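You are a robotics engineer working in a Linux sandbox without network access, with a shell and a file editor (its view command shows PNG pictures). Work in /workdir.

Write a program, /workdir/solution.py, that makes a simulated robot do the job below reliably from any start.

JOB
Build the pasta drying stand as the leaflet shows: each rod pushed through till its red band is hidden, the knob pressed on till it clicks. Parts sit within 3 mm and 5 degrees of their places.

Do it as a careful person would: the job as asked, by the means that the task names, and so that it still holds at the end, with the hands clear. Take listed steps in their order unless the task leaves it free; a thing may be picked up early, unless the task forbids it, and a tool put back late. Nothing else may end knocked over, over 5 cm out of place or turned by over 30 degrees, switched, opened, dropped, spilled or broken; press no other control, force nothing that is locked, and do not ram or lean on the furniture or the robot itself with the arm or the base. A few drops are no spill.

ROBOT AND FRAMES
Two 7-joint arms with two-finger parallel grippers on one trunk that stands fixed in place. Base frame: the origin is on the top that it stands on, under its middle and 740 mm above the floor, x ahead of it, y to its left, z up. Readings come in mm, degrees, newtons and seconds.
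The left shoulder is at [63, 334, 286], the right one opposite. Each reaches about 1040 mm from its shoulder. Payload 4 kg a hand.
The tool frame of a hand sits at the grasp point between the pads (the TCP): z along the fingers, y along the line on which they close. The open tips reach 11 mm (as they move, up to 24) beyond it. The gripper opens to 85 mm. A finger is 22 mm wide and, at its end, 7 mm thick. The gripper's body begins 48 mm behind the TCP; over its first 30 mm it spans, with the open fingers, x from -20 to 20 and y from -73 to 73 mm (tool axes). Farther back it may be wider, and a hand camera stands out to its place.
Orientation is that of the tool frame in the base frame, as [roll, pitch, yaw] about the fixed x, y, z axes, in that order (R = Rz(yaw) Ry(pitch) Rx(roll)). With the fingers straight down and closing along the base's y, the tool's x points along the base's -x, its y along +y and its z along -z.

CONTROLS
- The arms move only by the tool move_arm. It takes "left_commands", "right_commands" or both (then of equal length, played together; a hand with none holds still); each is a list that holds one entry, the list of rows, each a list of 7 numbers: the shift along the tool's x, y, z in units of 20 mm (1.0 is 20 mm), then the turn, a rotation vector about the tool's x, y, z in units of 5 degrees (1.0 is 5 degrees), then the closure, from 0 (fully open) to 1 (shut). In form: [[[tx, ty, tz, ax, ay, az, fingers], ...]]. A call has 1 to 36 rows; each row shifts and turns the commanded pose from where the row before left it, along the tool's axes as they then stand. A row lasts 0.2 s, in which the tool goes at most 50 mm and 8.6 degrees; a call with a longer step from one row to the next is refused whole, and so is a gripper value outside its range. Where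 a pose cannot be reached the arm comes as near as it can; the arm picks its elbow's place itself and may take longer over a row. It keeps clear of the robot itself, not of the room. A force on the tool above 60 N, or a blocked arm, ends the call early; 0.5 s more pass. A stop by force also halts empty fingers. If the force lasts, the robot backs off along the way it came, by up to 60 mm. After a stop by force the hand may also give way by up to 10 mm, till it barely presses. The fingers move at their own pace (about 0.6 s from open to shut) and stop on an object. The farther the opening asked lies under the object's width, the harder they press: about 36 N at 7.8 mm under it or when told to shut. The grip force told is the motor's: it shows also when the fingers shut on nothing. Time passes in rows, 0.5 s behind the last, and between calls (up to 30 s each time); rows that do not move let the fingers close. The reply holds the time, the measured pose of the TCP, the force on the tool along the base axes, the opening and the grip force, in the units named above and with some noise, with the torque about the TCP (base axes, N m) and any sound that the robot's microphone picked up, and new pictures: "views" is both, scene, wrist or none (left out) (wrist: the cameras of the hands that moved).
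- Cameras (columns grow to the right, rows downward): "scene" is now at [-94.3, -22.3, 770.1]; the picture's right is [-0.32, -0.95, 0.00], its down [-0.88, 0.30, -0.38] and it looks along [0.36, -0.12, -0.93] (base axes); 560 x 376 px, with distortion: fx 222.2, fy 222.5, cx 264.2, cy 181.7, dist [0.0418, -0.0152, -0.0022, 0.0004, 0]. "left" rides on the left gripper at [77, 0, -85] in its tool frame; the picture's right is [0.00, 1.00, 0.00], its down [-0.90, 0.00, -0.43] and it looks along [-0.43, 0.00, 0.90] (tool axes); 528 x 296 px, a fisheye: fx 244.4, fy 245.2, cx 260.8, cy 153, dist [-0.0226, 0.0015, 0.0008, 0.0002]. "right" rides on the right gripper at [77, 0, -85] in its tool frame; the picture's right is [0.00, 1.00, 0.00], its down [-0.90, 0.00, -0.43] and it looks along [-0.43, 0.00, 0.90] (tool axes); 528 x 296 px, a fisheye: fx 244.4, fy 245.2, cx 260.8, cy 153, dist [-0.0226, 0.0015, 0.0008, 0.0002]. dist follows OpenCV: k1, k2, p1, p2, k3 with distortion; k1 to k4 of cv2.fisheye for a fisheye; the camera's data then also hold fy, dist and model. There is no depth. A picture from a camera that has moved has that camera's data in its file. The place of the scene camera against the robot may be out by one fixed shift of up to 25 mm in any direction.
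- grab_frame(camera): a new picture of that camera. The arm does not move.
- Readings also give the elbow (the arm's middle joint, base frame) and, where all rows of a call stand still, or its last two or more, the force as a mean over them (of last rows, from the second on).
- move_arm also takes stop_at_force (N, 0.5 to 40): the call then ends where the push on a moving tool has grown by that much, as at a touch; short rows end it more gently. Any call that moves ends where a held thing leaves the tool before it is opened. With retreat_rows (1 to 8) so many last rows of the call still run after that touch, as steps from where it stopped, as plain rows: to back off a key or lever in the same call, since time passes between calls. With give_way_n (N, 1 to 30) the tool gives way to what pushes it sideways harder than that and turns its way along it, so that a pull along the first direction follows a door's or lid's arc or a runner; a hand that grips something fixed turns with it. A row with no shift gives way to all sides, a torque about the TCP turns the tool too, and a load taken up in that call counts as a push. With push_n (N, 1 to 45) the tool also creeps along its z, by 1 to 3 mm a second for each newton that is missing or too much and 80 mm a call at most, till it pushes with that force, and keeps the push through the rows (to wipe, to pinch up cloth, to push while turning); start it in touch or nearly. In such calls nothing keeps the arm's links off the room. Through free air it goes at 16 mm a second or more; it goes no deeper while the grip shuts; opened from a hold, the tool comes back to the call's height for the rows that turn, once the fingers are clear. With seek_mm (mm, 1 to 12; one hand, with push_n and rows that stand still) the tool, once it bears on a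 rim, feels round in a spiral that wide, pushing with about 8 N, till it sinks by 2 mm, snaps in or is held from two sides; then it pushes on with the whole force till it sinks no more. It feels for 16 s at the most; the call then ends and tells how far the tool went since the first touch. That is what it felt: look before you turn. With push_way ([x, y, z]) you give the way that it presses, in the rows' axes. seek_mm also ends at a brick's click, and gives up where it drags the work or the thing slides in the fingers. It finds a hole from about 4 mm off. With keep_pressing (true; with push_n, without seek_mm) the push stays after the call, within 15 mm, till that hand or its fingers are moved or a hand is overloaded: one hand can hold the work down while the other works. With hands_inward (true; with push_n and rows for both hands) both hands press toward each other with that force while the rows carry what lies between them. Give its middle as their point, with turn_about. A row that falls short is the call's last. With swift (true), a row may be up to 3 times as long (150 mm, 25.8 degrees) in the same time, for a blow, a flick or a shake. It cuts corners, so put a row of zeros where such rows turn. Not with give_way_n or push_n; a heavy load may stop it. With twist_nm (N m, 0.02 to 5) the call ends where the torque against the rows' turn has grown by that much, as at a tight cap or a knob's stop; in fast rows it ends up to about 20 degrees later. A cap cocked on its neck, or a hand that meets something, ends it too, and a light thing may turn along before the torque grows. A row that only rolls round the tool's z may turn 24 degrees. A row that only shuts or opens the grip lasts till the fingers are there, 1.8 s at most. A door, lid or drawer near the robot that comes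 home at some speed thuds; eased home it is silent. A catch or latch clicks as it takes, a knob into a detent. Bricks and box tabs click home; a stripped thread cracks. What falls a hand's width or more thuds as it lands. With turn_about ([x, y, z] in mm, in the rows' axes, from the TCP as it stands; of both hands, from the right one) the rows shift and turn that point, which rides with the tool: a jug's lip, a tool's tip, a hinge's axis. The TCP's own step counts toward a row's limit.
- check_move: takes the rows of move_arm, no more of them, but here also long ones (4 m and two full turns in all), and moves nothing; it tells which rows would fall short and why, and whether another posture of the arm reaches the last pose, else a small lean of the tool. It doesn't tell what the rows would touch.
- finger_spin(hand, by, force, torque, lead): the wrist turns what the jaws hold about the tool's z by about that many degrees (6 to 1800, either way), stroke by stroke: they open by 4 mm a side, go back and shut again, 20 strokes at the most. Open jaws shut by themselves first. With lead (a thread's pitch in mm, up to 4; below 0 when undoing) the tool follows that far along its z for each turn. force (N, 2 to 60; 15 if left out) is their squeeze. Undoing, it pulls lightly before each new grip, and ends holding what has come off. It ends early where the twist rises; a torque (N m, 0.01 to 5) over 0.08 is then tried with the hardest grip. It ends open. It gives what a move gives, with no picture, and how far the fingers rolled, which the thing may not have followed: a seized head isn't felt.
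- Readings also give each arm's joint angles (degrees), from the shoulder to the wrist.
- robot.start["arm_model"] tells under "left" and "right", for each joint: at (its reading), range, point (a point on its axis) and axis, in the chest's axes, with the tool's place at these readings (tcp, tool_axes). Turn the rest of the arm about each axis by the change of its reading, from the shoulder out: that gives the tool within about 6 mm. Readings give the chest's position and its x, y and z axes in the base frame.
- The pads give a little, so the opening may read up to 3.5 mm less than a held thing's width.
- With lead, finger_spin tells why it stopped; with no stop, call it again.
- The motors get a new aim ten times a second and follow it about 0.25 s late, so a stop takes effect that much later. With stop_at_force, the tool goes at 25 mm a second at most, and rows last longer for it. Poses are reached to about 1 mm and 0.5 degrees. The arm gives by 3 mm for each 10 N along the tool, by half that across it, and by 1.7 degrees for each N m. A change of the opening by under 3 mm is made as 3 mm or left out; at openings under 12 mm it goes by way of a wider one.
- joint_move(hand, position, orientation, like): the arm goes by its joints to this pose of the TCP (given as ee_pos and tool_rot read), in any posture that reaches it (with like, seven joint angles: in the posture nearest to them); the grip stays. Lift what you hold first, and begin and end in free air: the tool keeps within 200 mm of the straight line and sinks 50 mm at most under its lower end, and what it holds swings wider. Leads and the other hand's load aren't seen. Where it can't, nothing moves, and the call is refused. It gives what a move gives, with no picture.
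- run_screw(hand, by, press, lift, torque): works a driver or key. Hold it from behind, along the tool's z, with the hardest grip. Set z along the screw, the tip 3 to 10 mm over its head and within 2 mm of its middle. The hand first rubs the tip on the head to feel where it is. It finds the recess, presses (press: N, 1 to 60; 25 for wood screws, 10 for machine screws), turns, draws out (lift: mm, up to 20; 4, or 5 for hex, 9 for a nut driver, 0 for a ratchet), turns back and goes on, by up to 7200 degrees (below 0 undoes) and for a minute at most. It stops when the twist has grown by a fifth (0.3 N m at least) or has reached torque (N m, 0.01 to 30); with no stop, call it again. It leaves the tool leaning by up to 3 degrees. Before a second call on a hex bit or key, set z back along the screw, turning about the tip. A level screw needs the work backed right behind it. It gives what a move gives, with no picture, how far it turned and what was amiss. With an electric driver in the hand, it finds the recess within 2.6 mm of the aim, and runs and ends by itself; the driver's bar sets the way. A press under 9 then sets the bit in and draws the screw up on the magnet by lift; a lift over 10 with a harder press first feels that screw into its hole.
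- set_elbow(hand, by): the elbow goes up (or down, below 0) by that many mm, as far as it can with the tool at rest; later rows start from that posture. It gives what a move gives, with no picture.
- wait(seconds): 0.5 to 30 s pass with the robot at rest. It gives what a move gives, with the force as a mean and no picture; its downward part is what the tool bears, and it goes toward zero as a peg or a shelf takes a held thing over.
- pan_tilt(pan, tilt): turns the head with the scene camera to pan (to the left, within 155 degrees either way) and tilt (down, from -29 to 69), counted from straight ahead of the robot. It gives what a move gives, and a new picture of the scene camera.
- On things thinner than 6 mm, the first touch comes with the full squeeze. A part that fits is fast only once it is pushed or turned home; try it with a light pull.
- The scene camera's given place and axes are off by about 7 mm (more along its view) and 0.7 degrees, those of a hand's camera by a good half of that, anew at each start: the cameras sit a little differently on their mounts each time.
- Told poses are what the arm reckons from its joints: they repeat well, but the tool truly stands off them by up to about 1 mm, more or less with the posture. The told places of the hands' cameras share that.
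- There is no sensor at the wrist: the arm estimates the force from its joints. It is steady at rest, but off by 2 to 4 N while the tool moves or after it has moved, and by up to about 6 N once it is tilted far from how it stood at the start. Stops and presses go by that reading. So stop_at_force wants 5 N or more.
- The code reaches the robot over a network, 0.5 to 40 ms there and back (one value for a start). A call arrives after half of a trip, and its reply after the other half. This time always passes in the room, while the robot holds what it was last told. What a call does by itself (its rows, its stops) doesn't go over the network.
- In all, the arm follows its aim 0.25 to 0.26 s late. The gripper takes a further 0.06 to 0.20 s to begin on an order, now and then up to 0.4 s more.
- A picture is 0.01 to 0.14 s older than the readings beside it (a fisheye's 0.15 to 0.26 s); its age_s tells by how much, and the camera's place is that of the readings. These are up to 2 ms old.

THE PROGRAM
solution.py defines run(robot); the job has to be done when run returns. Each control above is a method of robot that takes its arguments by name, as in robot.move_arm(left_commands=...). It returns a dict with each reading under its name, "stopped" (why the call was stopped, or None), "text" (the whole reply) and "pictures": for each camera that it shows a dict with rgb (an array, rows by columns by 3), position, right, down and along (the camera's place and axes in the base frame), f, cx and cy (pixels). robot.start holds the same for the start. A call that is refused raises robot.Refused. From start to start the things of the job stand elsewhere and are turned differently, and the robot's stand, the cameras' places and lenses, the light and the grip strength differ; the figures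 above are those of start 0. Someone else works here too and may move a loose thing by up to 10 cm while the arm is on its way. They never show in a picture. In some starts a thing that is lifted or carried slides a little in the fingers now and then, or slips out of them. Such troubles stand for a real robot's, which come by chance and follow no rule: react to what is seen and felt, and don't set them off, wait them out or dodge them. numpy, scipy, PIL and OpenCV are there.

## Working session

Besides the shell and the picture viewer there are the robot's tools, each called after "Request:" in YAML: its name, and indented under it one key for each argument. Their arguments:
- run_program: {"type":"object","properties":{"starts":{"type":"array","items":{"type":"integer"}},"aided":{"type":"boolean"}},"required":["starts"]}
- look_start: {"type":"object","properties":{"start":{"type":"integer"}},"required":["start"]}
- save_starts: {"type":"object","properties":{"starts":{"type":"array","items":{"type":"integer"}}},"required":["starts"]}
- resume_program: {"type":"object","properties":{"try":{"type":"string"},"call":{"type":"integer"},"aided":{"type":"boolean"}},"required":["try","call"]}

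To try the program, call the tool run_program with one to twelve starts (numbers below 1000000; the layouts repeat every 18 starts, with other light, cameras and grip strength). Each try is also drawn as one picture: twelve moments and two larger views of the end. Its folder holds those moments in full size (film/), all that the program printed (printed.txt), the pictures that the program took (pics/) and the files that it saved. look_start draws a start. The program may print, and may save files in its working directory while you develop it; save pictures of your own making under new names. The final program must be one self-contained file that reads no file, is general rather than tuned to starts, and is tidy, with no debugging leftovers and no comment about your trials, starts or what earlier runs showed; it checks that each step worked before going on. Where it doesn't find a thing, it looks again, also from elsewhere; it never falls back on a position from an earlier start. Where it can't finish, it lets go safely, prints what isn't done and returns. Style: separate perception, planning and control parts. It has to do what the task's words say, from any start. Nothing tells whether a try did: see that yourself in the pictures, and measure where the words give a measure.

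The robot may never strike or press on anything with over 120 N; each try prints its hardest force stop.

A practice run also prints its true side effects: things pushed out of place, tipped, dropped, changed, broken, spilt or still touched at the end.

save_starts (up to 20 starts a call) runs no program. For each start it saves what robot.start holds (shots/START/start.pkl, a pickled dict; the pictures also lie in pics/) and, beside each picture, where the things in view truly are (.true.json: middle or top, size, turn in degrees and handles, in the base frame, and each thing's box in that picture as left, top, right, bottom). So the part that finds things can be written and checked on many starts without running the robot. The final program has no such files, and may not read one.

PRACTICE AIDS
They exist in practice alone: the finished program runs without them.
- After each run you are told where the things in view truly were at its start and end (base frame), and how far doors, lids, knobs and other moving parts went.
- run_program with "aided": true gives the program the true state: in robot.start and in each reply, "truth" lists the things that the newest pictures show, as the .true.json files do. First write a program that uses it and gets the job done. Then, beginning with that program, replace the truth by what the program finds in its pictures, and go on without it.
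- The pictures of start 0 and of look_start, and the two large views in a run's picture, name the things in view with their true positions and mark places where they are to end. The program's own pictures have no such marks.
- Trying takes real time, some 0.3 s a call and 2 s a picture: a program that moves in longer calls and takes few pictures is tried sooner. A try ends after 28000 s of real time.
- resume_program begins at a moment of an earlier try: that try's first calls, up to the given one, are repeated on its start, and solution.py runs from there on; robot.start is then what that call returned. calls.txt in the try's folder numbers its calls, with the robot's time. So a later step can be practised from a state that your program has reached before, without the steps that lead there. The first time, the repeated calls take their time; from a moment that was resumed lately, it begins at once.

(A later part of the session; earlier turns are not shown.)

Request:
run_program:
  starts: [305,323,266,267,268,271,272,273,274,275,276,306]
  aided: false

```text
start 305: the program ran to its end; ended at 998 s after 601 calls; force stops 0; side effects: none; picture: runs/059_start305/film.png
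truly, at the start (base frame, mm): lower foot bar middle [187.0, -203.0, 15.0], turned 92.0 degrees; upper foot bar middle [348.0, -45.0, 15.0], turned 80.0 degrees; drilled post middle [219.0, 162.0, 27.0], turned 90.0 degrees; drying rod middle [173.0, -769.0, 6.0], turned 175.0 degrees; drying rod middle [225.0, -627.0, 18.0], turned 180.0 degrees; drying rod middle [225.0, -598.0, 18.0], turned 180.0 degrees; drying rod middle [225.0, -569.0, 18.0], turned 180.0 degrees; drying rod middle [261.0, -220.0, 6.0], turned -90.0 degrees; drying rod middle [225.0, -512.0, 18.0], turned 180.0 degrees; drying rod middle [225.0, -483.0, 18.0], turned 180.0 degrees; drying rod middle [225.0, -454.0, 18.0], turned 180.0 degrees; drying rod middle [225.0, -425.0, 18.0], turned 180.0 degrees; acorn knob middle [100.0, -220.0, 17.0], turned -52.0 degrees
truly, at the end (base frame, mm): lower foot bar middle [235.0, -19.0, 15.0], turned 159.0 degrees; upper foot bar middle [236.0, -19.0, 15.0], turned -111.0 degrees; drilled post middle [235.0, -19.0, 174.0], turned -22.0 degrees; drying rod middle [236.0, -19.0, 311.0], turned 138.0 degrees; drying rod middle [236.0, -19.0, 291.0], turned 118.0 degrees; drying rod middle [236.0, -19.0, 271.0], turned 98.0 degrees; drying rod middle [236.0, -19.0, 251.0], turned 78.0 degrees; drying rod middle [235.0, -19.0, 151.0], turned -22.0 degrees; drying rod middle [235.0, -19.0, 211.0], turned 38.0 degrees; drying rod middle [236.0, -19.0, 231.0], turned 58.0 degrees; drying rod middle [235.0, -19.0, 191.0], turned 18.0 degrees; drying rod middle [235.0, -18.0, 171.0], turned -2.0 degrees; acorn knob middle [235.0, -19.0, 353.0], turned 30.0 degrees; brood frame middle [135.0, 711.0, 65.0], turned 90.0 degrees
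At step 7: the rod did not come along.
The stand is built.

start 323: the program ran to its end; ended at 964 s after 562 calls; force stops 0; side effects: none; picture: runs/059_start323/film.png
truly, at the start (base frame, mm): lower foot bar middle [187.0, -203.0, 15.0], turned 92.0 degrees; upper foot bar middle [348.0, -45.0, 15.0], turned 80.0 degrees; drilled post middle [219.0, 162.0, 27.0], turned 90.0 degrees; drying rod middle [173.0, -769.0, 6.0], turned 175.0 degrees; drying rod middle [225.0, -627.0, 18.0], turned 180.0 degrees; drying rod middle [225.0, -598.0, 18.0], turned 180.0 degrees; drying rod middle [225.0, -569.0, 18.0], turned 180.0 degrees; drying rod middle [261.0, -220.0, 6.0], turned -90.0 degrees; drying rod middle [225.0, -512.0, 18.0], turned 180.0 degrees; drying rod middle [225.0, -483.0, 18.0], turned 180.0 degrees; drying rod middle [225.0, -454.0, 18.0], turned 180.0 degrees; drying rod middle [225.0, -425.0, 18.0], turned 180.0 degrees; acorn knob middle [100.0, -220.0, 17.0], turned -52.0 degrees
truly, at the end (base frame, mm): lower foot bar middle [238.0, -23.0, 15.0], turned 161.0 degrees; upper foot bar middle [238.0, -23.0, 15.0], turned -109.0 degrees; drilled post middle [238.0, -23.0, 174.0], turned -21.0 degrees; drying rod middle [238.0, -24.0, 311.0], turned 139.0 degrees; drying rod middle [239.0, -24.0, 291.0], turned 119.0 degrees; drying rod middle [239.0, -24.0, 271.0], turned 99.0 degrees; drying rod middle [238.0, -24.0, 251.0], turned 79.0 degrees; drying rod middle [238.0, -23.0, 151.0], turned -21.0 degrees; drying rod middle [238.0, -23.0, 231.0], turned 59.0 degrees; drying rod middle [238.0, -23.0, 211.0], turned 39.0 degrees; drying rod middle [238.0, -23.0, 191.0], turned 19.0 degrees; drying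 rod middle [237.0, -23.0, 171.0], turned -1.0 degrees; acorn knob middle [238.0, -23.0, 353.0], turned 38.0 degrees; brood frame middle [135.0, 711.0, 65.0], turned 90.0 degrees
At step 1: the rod is not where it was.
The stand is built.

start 266: the program ran to its end; ended at 890 s after 531 calls; force stops 0; side effects: none; picture: runs/059_start266/film.png
truly, at the start (base frame, mm): lower foot bar middle [182.0, -241.0, 15.0], turned 107.0 degrees; upper foot bar middle [273.0, 92.0, 15.0], turned 4.0 degrees; drilled post middle [219.0, 162.0, 27.0], turned 90.0 degrees; drying rod middle [109.0, -761.0, 6.0], turned -177.0 degrees; drying rod middle [225.0, -626.0, 18.0], turned -180.0 degrees; drying rod middle [225.0, -597.0, 18.0], turned -180.0 degrees; drying rod middle [225.0, -568.0, 18.0], turned -180.0 degrees; drying rod middle [225.0, -541.0, 18.0], turned 180.0 degrees; drying rod middle [225.0, -512.0, 18.0], turned 180.0 degrees; drying rod middle [338.0, -193.0, 6.0], turned 106.0 degrees; drying rod middle [225.0, -454.0, 18.0], turned 180.0 degrees; drying rod middle [225.0, -425.0, 18.0], turned 180.0 degrees; acorn knob middle [94.0, -44.0, 17.0], turned -131.0 degrees
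truly, at the end (base frame, mm): lower foot bar middle [281.0, -184.0, 15.0], turned 134.0 degrees; upper foot bar middle [281.0, -184.0, 15.0], turned 44.0 degrees; drilled post middle [281.0, -184.0, 174.0], turned -48.0 degrees; drying rod middle [282.0, -184.0, 311.0], turned 112.0 degrees; drying rod middle [281.0, -184.0, 291.0], turned 93.0 degrees; drying rod middle [282.0, -184.0, 271.0], turned 73.0 degrees; drying rod middle [282.0, -184.0, 231.0], turned 33.0 degrees; drying rod middle [281.0, -184.0, 251.0], turned 53.0 degrees; drying rod middle [282.0, -184.0, 211.0], turned 13.0 degrees; drying rod middle [282.0, -185.0, 151.0], turned 132.0 degrees; drying rod middle [281.0, -184.0, 191.0], turned -7.0 degrees; drying rod middle [282.0, -184.0, 171.0], turned -27.0 degrees; acorn knob middle [281.0, -184.0, 353.0], turned 30.0 degrees; brood frame middle [135.0, 711.0, 65.0], turned 90.0 degrees
The stand is built.

start 267: the program ran to its end; ended at 2371 s after 1040 calls; force stops 0; side effects: ps rod on the floor; picture: runs/059_start267/film.png
truly, at the start (base frame, mm): lower foot bar middle [308.0, -295.0, 15.0], turned -4.0 degrees; upper foot bar middle [256.0, 36.0, 15.0], turned 142.0 degrees; drilled post middle [269.0, 212.0, 27.0], turned 90.0 degrees; drying rod middle [275.0, -607.0, 18.0], turned 180.0 degrees; drying rod middle [275.0, -577.0, 18.0], turned 180.0 degrees; drying rod middle [275.0, -548.0, 18.0], turned 180.0 degrees; drying rod middle [209.0, -699.0, 6.0], turned -5.0 degrees; drying rod middle [275.0, -491.0, 18.0], turned 180.0 degrees; drying rod middle [275.0, -462.0, 18.0], turned 180.0 degrees; drying rod middle [275.0, -433.0, 18.0], turned 180.0 degrees; drying rod middle [275.0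, -404.0, 18.0], turned 180.0 degrees; drying rod middle [275.0, -375.0, 18.0], turned 180.0 degrees; acorn knob middle [328.0, -134.0, 17.0], turned 28.0 degrees
truly, at the end (base frame, mm): lower foot bar middle [312.0, -158.0, 15.0], turned -46.0 degrees; upper foot bar middle [312.0, -158.0, 15.0], turned -136.0 degrees; drilled post middle [312.0, -158.0, 174.0], turned -48.0 degrees; drying rod middle [311.0, -157.0, 271.0], turned 72.0 degrees; drying rod middle [312.0, -158.0, 291.0], turned 92.0 degrees; drying rod middle [312.0, -158.0, 251.0], turned 52.0 degrees; drying rod middle [951.0, -186.0, -734.0], turned -121.0 degrees; drying rod middle [312.0, -157.0, 231.0], turned 32.0 degrees; drying rod middle [312.0, -157.0, 191.0], turned -9.0 degrees; drying rod middle [313.0, -158.0, 211.0], turned 12.0 degrees; drying rod middle [312.0, -158.0, 171.0], turned -28.0 degrees; drying rod middle [313.0, -158.0, 151.0], turned -48.0 degrees; acorn knob middle [383.0, 101.0, 17.0], turned 117.0 degrees
At step 1: the lower foot bar did not come along.
At step 6: the rod did not come along.
At step 10: the rod did not come along.
At step 12: the right arm was stopped on its way (stopped in row 16 (right hand): the held thing left the tool; the commanded pose is now the measured one).
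At step 12: a rod is missing.
At step 12: a rod is missing.
At step 12: a rod is missing.
At step 12: a rod is missing.
At step 12: a rod is missing.
At step 12: a rod is missing.
At step 12: a rod is missing.
At step 12: a rod is missing.
At step 12: a rod is missing.
At step 12: a rod is missing.
At step 12: a rod is missing.
At step 12: a rod is missing.
Not done: rod: 1 of 9 not fitted; knob: 1 of 1 not fitted; the rods were not all seen to be centred; the knob has not clicked.

start 268: the program ran to its end; ended at 1234 s after 675 calls; force stops 0; side effects: none; picture: runs/059_start268/film.png
truly, at the start (base frame, mm): lower foot bar middle [156.0, -182.0, 15.0], turned -92.0 degrees; upper foot bar middle [236.0, 31.0, 15.0], turned 176.0 degrees; drilled post middle [219.0, 162.0, 27.0], turned 90.0 degrees; drying rod middle [225.0, -657.0, 18.0], turned 180.0 degrees; drying rod middle [225.0, -627.0, 18.0], turned 180.0 degrees; drying rod middle [225.0, -598.0, 18.0], turned 180.0 degrees; drying rod middle [225.0, -569.0, 18.0], turned 180.0 degrees; drying rod middle [244.0, -765.0, 6.0], turned -160.0 degrees; drying rod middle [225.0, -512.0, 18.0], turned 180.0 degrees; drying rod middle [225.0, -483.0, 18.0], turned 180.0 degrees; drying rod middle [225.0, -454.0, 18.0], turned 180.0 degrees; drying rod middle [244.0, -250.0, 6.0], turned 80.0 degrees; acorn knob middle [314.0, -101.0, 17.0], turned -71.0 degrees
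truly, at the end (base frame, mm): lower foot bar middle [274.0, -91.0, 15.0], turned -36.0 degrees; upper foot bar middle [274.0, -91.0, 15.0], turned 54.0 degrees; drilled post middle [274.0, -91.0, 174.0], turned -38.0 degrees; drying rod middle [273.0, -91.0, 291.0], turned 103.0 degrees; drying rod middle [274.0, -91.0, 271.0], turned 82.0 degrees; drying rod middle [274.0, -91.0, 251.0], turned 63.0 degrees; drying rod middle [274.0, -91.0, 211.0], turned 22.0 degrees; drying rod middle [273.0, -91.0, 311.0], turned 122.0 degrees; drying rod middle [274.0, -91.0, 231.0], turned 43.0 degrees; drying rod middle [274.0, -90.0, 171.0], turned -17.0 degrees; drying rod middle [274.0, -91.0, 191.0], turned 3.0 degrees; drying rod middle [274.0, -90.0, 151.0], turned 143.0 degrees; acorn knob middle [274.0, -91.0, 353.0], turned -23.0 degrees; brood frame middle [135.0, 711.0, 65.0], turned 90.0 degrees
At step 1: the knob is not where it was.
At step 4: the left arm was stopped on its way (it fell short).
At step 5: the rod did not come along.
At step 7: the rod did not come along.
The stand is built.

start 271: the program ran to its end; ended at 1079 s after 607 calls; force stops 0; side effects: none; picture: runs/059_start271/film.png
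truly, at the start (base frame, mm): lower foot bar middle [312.0, 63.0, 15.0], turned -90.0 degrees; upper foot bar middle [142.0, 489.0, 15.0], turned 4.0 degrees; drilled post middle [269.0, 412.0, 27.0], turned 90.0 degrees; drying rod middle [275.0, -407.0, 18.0], turned 180.0 degrees; drying rod middle [275.0, -377.0, 18.0], turned 180.0 degrees; drying rod middle [275.0, -348.0, 18.0], turned 180.0 degrees; drying rod middle [315.0, -486.0, 6.0], turned 169.0 degrees; drying rod middle [275.0, -291.0, 18.0], turned 180.0 degrees; drying rod middle [275.0, -262.0, 18.0], turned 180.0 degrees; drying rod middle [275.0, -233.0, 18.0], turned 180.0 degrees; drying rod middle [152.0, -97.0, 6.0], turned -180.0 degrees; drying rod middle [403.0, 17.0, 6.0], turned -105.0 degrees; acorn knob middle [228.0, 153.0, 17.0], turned 142.0 degrees
truly, at the end (base frame, mm): lower foot bar middle [238.0, 7.0, 15.0], turned -19.0 degrees; upper foot bar middle [238.0, 7.0, 15.0], turned -109.0 degrees; drilled post middle [238.0, 7.0, 174.0], turned -21.0 degrees; drying rod middle [237.0, 8.0, 271.0], turned 99.0 degrees; drying rod middle [238.0, 7.0, 251.0], turned 79.0 degrees; drying rod middle [239.0, 8.0, 231.0], turned 59.0 degrees; drying rod middle [238.0, 8.0, 291.0], turned 119.0 degrees; drying rod middle [238.0, 8.0, 211.0], turned 40.0 degrees; drying rod middle [238.0, 7.0, 191.0], turned 20.0 degrees; drying rod middle [238.0, 8.0, 171.0], turned 0.0 degrees; drying rod middle [238.0, 8.0, 311.0], turned 139.0 degrees; drying rod middle [238.0, 7.0, 151.0], turned -21.0 degrees; acorn knob middle [238.0, 7.0, 353.0], turned 62.0 degrees
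At step 1: the rod is not where it was.
At step 3: the right arm was stopped on its way (it fell short).
The stand is built.

start 272: the program ran to its end; ended at 852 s after 517 calls; force stops 0; side effects: none; picture: runs/059_start272/film.png
truly, at the start (base frame, mm): lower foot bar middle [248.0, -190.0, 15.0], turned 75.0 degrees; upper foot bar middle [216.0, 62.0, 15.0], turned 170.0 degrees; drilled post middle [319.0, 162.0, 27.0], turned 90.0 degrees; drying rod middle [325.0, -657.0, 18.0], turned 180.0 degrees; drying rod middle [325.0, -626.0, 18.0], turned -180.0 degrees; drying rod middle [325.0, -597.0, 18.0], turned -180.0 degrees; drying rod middle [325.0, -568.0, 18.0], turned -180.0 degrees; drying rod middle [325.0, -541.0, 18.0], turned 180.0 degrees; drying rod middle [325.0, -512.0, 18.0], turned 180.0 degrees; drying rod middle [325.0, -483.0, 18.0], turned 180.0 degrees; drying rod middle [326.0, -734.0, 6.0], turned -6.0 degrees; drying rod middle [440.0, -312.0, 6.0], turned 67.0 degrees; acorn knob middle [455.0, -64.0, 17.0], turned 45.0 degrees
truly, at the end (base frame, mm): lower foot bar middle [308.0, -95.0, 15.0], turned 142.0 degrees; upper foot bar middle [308.0, -95.0, 15.0], turned -128.0 degrees; drilled post middle [308.0, -95.0, 174.0], turned -40.0 degrees; drying rod middle [307.0, -94.0, 291.0], turned 100.0 degrees; drying rod middle [309.0, -95.0, 271.0], turned 80.0 degrees; drying rod middle [308.0, -96.0, 251.0], turned 60.0 degrees; drying rod middle [309.0, -95.0, 231.0], turned 40.0 degrees; drying rod middle [309.0, -94.0, 211.0], turned 20.0 degrees; drying rod middle [308.0, -95.0, 191.0], turned 1.0 degrees; drying rod middle [307.0, -94.0, 171.0], turned -19.0 degrees; drying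 rod middle [308.0, -95.0, 311.0], turned -60.0 degrees; drying rod middle [308.0, -95.0, 151.0], turned 140.0 degrees; acorn knob middle [308.0, -95.0, 353.0], turned -19.0 degrees; brood frame middle [235.0, 711.0, 65.0], turned 90.0 degrees
The stand is built.

start 273: the program ran to its end; ended at 1398 s after 831 calls; force stops 0; side effects: none; picture: runs/059_start273/film.png
truly, at the start (base frame, mm): lower foot bar middle [222.0, -181.0, 15.0], turned -70.0 degrees; upper foot bar middle [270.0, 72.0, 15.0], turned -7.0 degrees; drilled post middle [319.0, 162.0, 27.0], turned 90.0 degrees; drying rod middle [325.0, -657.0, 18.0], turned 180.0 degrees; drying rod middle [325.0, -626.0, 18.0], turned -180.0 degrees; drying rod middle [325.0, -597.0, 18.0], turned -180.0 degrees; drying rod middle [325.0, -568.0, 18.0], turned -180.0 degrees; drying rod middle [325.0, -541.0, 18.0], turned 180.0 degrees; drying rod middle [325.0, -512.0, 18.0], turned 180.0 degrees; drying rod middle [325.0, -483.0, 18.0], turned 180.0 degrees; drying rod middle [325.0, -454.0, 18.0], turned 180.0 degrees; drying rod middle [325.0, -425.0, 18.0], turned -180.0 degrees; acorn knob middle [367.0, -293.0, 17.0], turned -21.0 degrees
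truly, at the end (base frame, mm): lower foot bar middle [245.0, -81.0, 15.0], turned -28.0 degrees; upper foot bar middle [245.0, -81.0, 15.0], turned 62.0 degrees; drilled post middle [245.0, -81.0, 174.0], turned -30.0 degrees; drying rod middle [246.0, -81.0, 191.0], turned 10.0 degrees; drying rod middle [244.0, -81.0, 271.0], turned 91.0 degrees; drying rod middle [244.0, -80.0, 251.0], turned 71.0 degrees; drying rod middle [245.0, -80.0, 211.0], turned -150.0 degrees; drying rod middle [246.0, -81.0, 231.0], turned -130.0 degrees; drying rod middle [245.0, -81.0, 311.0], turned -50.0 degrees; drying rod middle [245.0, -81.0, 291.0], turned -70.0 degrees; drying rod middle [245.0, -82.0, 151.0], turned -29.0 degrees; drying rod middle [245.0, -80.0, 171.0], turned -9.0 degrees; acorn knob middle [245.0, -81.0, 353.0], turned -77.0 degrees; brood frame middle [235.0, 711.0, 65.0], turned 90.0 degrees
At step 6: there is no room for the fingers at the rod.
At step 7: there is no room for the fingers at the rod.
At step 8: there is no room for the fingers at the rod.
At step 8: there is no room for the fingers at the rod.
At step 8: there is no room for the fingers at the rod.
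At step 9: there is no room for the fingers at the rod.
The stand is built.

start 274: the program ran to its end; ended at 862 s after 520 calls; force stops 0; side effects: none; picture: runs/059_start274/film.png
truly, at the start (base frame, mm): lower foot bar middle [180.0, -237.0, 15.0], turned 88.0 degrees; upper foot bar middle [194.0, 30.0, 15.0], turned 16.0 degrees; drilled post middle [219.0, 162.0, 27.0], turned 90.0 degrees; drying rod middle [225.0, -657.0, 18.0], turned 180.0 degrees; drying rod middle [222.0, -761.0, 6.0], turned 167.0 degrees; drying rod middle [225.0, -598.0, 18.0], turned 180.0 degrees; drying rod middle [225.0, -569.0, 18.0], turned 180.0 degrees; drying rod middle [225.0, -541.0, 18.0], turned 180.0 degrees; drying rod middle [225.0, -512.0, 18.0], turned 180.0 degrees; drying rod middle [225.0, -483.0, 18.0], turned 180.0 degrees; drying rod middle [324.0, -206.0, 6.0], turned 116.0 degrees; drying rod middle [225.0, -425.0, 18.0], turned 180.0 degrees; acorn knob middle [10.0, -168.0, 17.0], turned 30.0 degrees; leaflet middle [-164.0, -585.0, 133.0], turned 96.0 degrees
truly, at the end (base frame, mm): lower foot bar middle [278.0, -85.0, 15.0], turned 146.0 degrees; upper foot bar middle [278.0, -85.0, 15.0], turned -124.0 degrees; drilled post middle [278.0, -85.0, 174.0], turned -36.0 degrees; drying rod middle [278.0, -85.0, 271.0], turned 85.0 degrees; drying rod middle [279.0, -84.0, 291.0], turned 104.0 degrees; drying rod middle [279.0, -85.0, 251.0], turned 65.0 degrees; drying rod middle [279.0, -84.0, 231.0], turned 45.0 degrees; drying rod middle [278.0, -84.0, 211.0], turned 24.0 degrees; drying rod middle [278.0, -84.0, 191.0], turned 4.0 degrees; drying rod middle [279.0, -84.0, 171.0], turned -16.0 degrees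; drying rod middle [279.0, -84.0, 311.0], turned 124.0 degrees; drying rod middle [278.0, -84.0, 151.0], turned -35.0 degrees; acorn knob middle [278.0, -85.0, 353.0], turned 26.0 degrees; brood frame middle [135.0, 711.0, 65.0], turned 90.0 degrees
The stand is built.

start 275: the program ran to its end; ended at 938 s after 577 calls; force stops 0; side effects: none; picture: runs/059_start275/film.png
truly, at the start (base frame, mm): lower foot bar middle [243.0, -50.0, 15.0], turned -112.0 degrees; upper foot bar middle [275.0, 164.0, 15.0], turned 4.0 degrees; drilled post middle [269.0, 262.0, 27.0], turned 90.0 degrees; drying rod middle [162.0, -658.0, 6.0], turned 22.0 degrees; drying rod middle [275.0, -527.0, 18.0], turned 180.0 degrees; drying rod middle [275.0, -498.0, 18.0], turned 180.0 degrees; drying rod middle [211.0, -468.0, 16.0], turned 0.0 degrees; drying rod middle [275.0, -441.0, 18.0], turned 180.0 degrees; drying rod middle [275.0, -412.0, 18.0], turned 180.0 degrees; drying rod middle [275.0, -383.0, 18.0], turned 180.0 degrees; drying rod middle [275.0, -354.0, 18.0], turned 180.0 degrees; drying rod middle [275.0, -325.0, 18.0], turned 180.0 degrees; acorn knob middle [335.0, -257.0, 17.0], turned -67.0 degrees
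truly, at the end (base frame, mm): lower foot bar middle [300.0, -10.0, 15.0], turned -31.0 degrees; upper foot bar middle [301.0, -10.0, 15.0], turned -121.0 degrees; drilled post middle [301.0, -10.0, 174.0], turned -33.0 degrees; drying rod middle [300.0, -9.0, 291.0], turned -72.0 degrees; drying rod middle [300.0, -10.0, 271.0], turned 87.0 degrees; drying rod middle [300.0, -9.0, 251.0], turned 68.0 degrees; drying rod middle [300.0, -10.0, 311.0], turned -53.0 degrees; drying rod middle [301.0, -9.0, 211.0], turned 27.0 degrees; drying rod middle [300.0, -10.0, 231.0], turned 47.0 degrees; drying rod middle [300.0, -9.0, 191.0], turned 7.0 degrees; drying rod middle [300.0, -9.0, 171.0], turned -13.0 degrees; drying rod middle [301.0, -9.0, 151.0], turned -33.0 degrees; acorn knob middle [301.0, -10.0, 353.0], turned -43.0 degrees
At step 7: the rod did not come along.
The stand is built.

start 276: the program ran to its end; ended at 967 s after 571 calls; force stops 0; side effects: none; picture: runs/059_start276/film.png
truly, at the start (base frame, mm): lower foot bar middle [193.0, -135.0, 15.0], turned 160.0 degrees; upper foot bar middle [276.0, 126.0, 15.0], turned 172.0 degrees; drilled post middle [219.0, 212.0, 27.0], turned 90.0 degrees; drying rod middle [225.0, -607.0, 18.0], turned 180.0 degrees; drying rod middle [225.0, -576.0, 18.0], turned -180.0 degrees; drying rod middle [225.0, -547.0, 18.0], turned -180.0 degrees; drying rod middle [225.0, -518.0, 18.0], turned -180.0 degrees; drying rod middle [241.0, -695.0, 6.0], turned -4.0 degrees; drying rod middle [225.0, -462.0, 18.0], turned 180.0 degrees; drying rod middle [225.0, -433.0, 18.0], turned 180.0 degrees; drying rod middle [225.0, -404.0, 18.0], turned 180.0 degrees; drying rod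 middle [243.0, -245.0, 6.0], turned -2.0 degrees; acorn knob middle [165.0, -21.0, 17.0], turned 156.0 degrees
truly, at the end (base frame, mm): lower foot bar middle [278.0, -90.0, 15.0], turned -30.0 degrees; upper foot bar middle [278.0, -90.0, 15.0], turned 60.0 degrees; drilled post middle [278.0, -90.0, 174.0], turned -32.0 degrees; drying rod middle [277.0, -90.0, 291.0], turned 108.0 degrees; drying rod middle [278.0, -90.0, 271.0], turned 88.0 degrees; drying rod middle [279.0, -89.0, 251.0], turned 68.0 degrees; drying rod middle [278.0, -90.0, 231.0], turned 48.0 degrees; drying rod middle [277.0, -90.0, 311.0], turned -53.0 degrees; drying rod middle [278.0, -89.0, 211.0], turned 29.0 degrees; drying rod middle [278.0, -89.0, 191.0], turned 8.0 degrees; drying rod middle [278.0, -89.0, 171.0], turned -12.0 degrees; drying rod middle [278.0, -89.0, 151.0], turned 148.0 degrees; acorn knob middle [278.0, -90.0, 353.0], turned 14.0 degrees
At step 2: the fingers met something at the upper foot bar.
At step 2: the right arm was stopped on its way (stopped in row 8 (right hand): the held thing left the tool; the commanded pose is now the measured one).
The stand is built.

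start 306: the program ran to its end; ended at 1076 s after 623 calls; force stops 0; side effects: none; picture: runs/059_start306/film.png
truly, at the start (base frame, mm): lower foot bar middle [212.0, -261.0, 15.0], turned 124.0 degrees; upper foot bar middle [192.0, -4.0, 15.0], turned -40.0 degrees; drilled post middle [319.0, 162.0, 27.0], turned 90.0 degrees; drying rod middle [325.0, -657.0, 18.0], turned 180.0 degrees; drying rod middle [246.0, -760.0, 6.0], turned 156.0 degrees; drying rod middle [325.0, -597.0, 18.0], turned -180.0 degrees; drying rod middle [325.0, -568.0, 18.0], turned -180.0 degrees; drying rod middle [325.0, -541.0, 18.0], turned 180.0 degrees; drying rod middle [325.0, -512.0, 18.0], turned 180.0 degrees; drying rod middle [325.0, -483.0, 18.0], turned 180.0 degrees; drying rod middle [325.0, -454.0, 18.0], turned 180.0 degrees; drying rod middle [423.0, -292.0, 6.0], turned -65.0 degrees; acorn knob middle [409.0, 70.0, 17.0], turned 48.0 degrees
truly, at the end (base frame, mm): lower foot bar middle [365.0, -144.0, 15.0], turned 128.0 degrees; upper foot bar middle [365.0, -145.0, 15.0], turned 38.0 degrees; drilled post middle [365.0, -144.0, 174.0], turned 126.0 degrees; drying rod middle [364.0, -144.0, 291.0], turned 86.0 degrees; drying rod middle [365.0, -144.0, 311.0], turned 106.0 degrees; drying rod middle [365.0, -144.0, 271.0], turned 66.0 degrees; drying rod middle [366.0, -145.0, 231.0], turned 26.0 degrees; drying rod middle [365.0, -145.0, 251.0], turned 46.0 degrees; drying rod middle [365.0, -144.0, 211.0], turned 7.0 degrees; drying rod middle [365.0, -144.0, 191.0], turned -14.0 degrees; drying rod middle [365.0, -144.0, 171.0], turned -34.0 degrees; drying rod middle [364.0, -144.0, 151.0], turned 126.0 degrees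; acorn knob middle [365.0, -144.0, 353.0], turned 143.0 degrees; brood frame middle [235.0, 711.0, 65.0], turned 90.0 degrees
At step 1: the fingers missed the rod.
At step 1: the rod is not where it was.
At step 8: the right arm was stopped on its way (stopped in row 6 (right hand): the held thing left the tool; the commanded pose is now the measured one).
The stand is built.
```

```bash
cd /workdir && ls runs/059_start267 && grep -n "left the tool" runs/059_start267/calls.txt | cut -c1-400; cat tmp/pl.py; wc -l runs/059_start267/calls.txt
```

```text
calls.txt
film
film.png
pics
printed.txt
solution.py
import glob,os,sys,json
run=sys.argv[1]; a,b=map(float,sys.argv[2:4])
calls=[l.split() for l in open(f'runs/{run}/calls.txt')]
g=[c for c in calls if c[-1]=='grab_frame']
pics=sorted((os.path.basename(f)[:-4] for f in glob.glob(f'runs/{run}/pics/*.png') if not os.path.basename(f).startswith('000')),key=lambda n:int(n.split('_')[0]))
for c,p in zip(g,pics):
    if a<float(c[1])<b: print(f'{p}@{c[0]}/{float(c[1]):.0f}s',[round(x) for x in json.load(open(f'runs/{run}/pics/{p}.json'))['position']],end='; ')
1040 runs/059_start267/calls.txt
```

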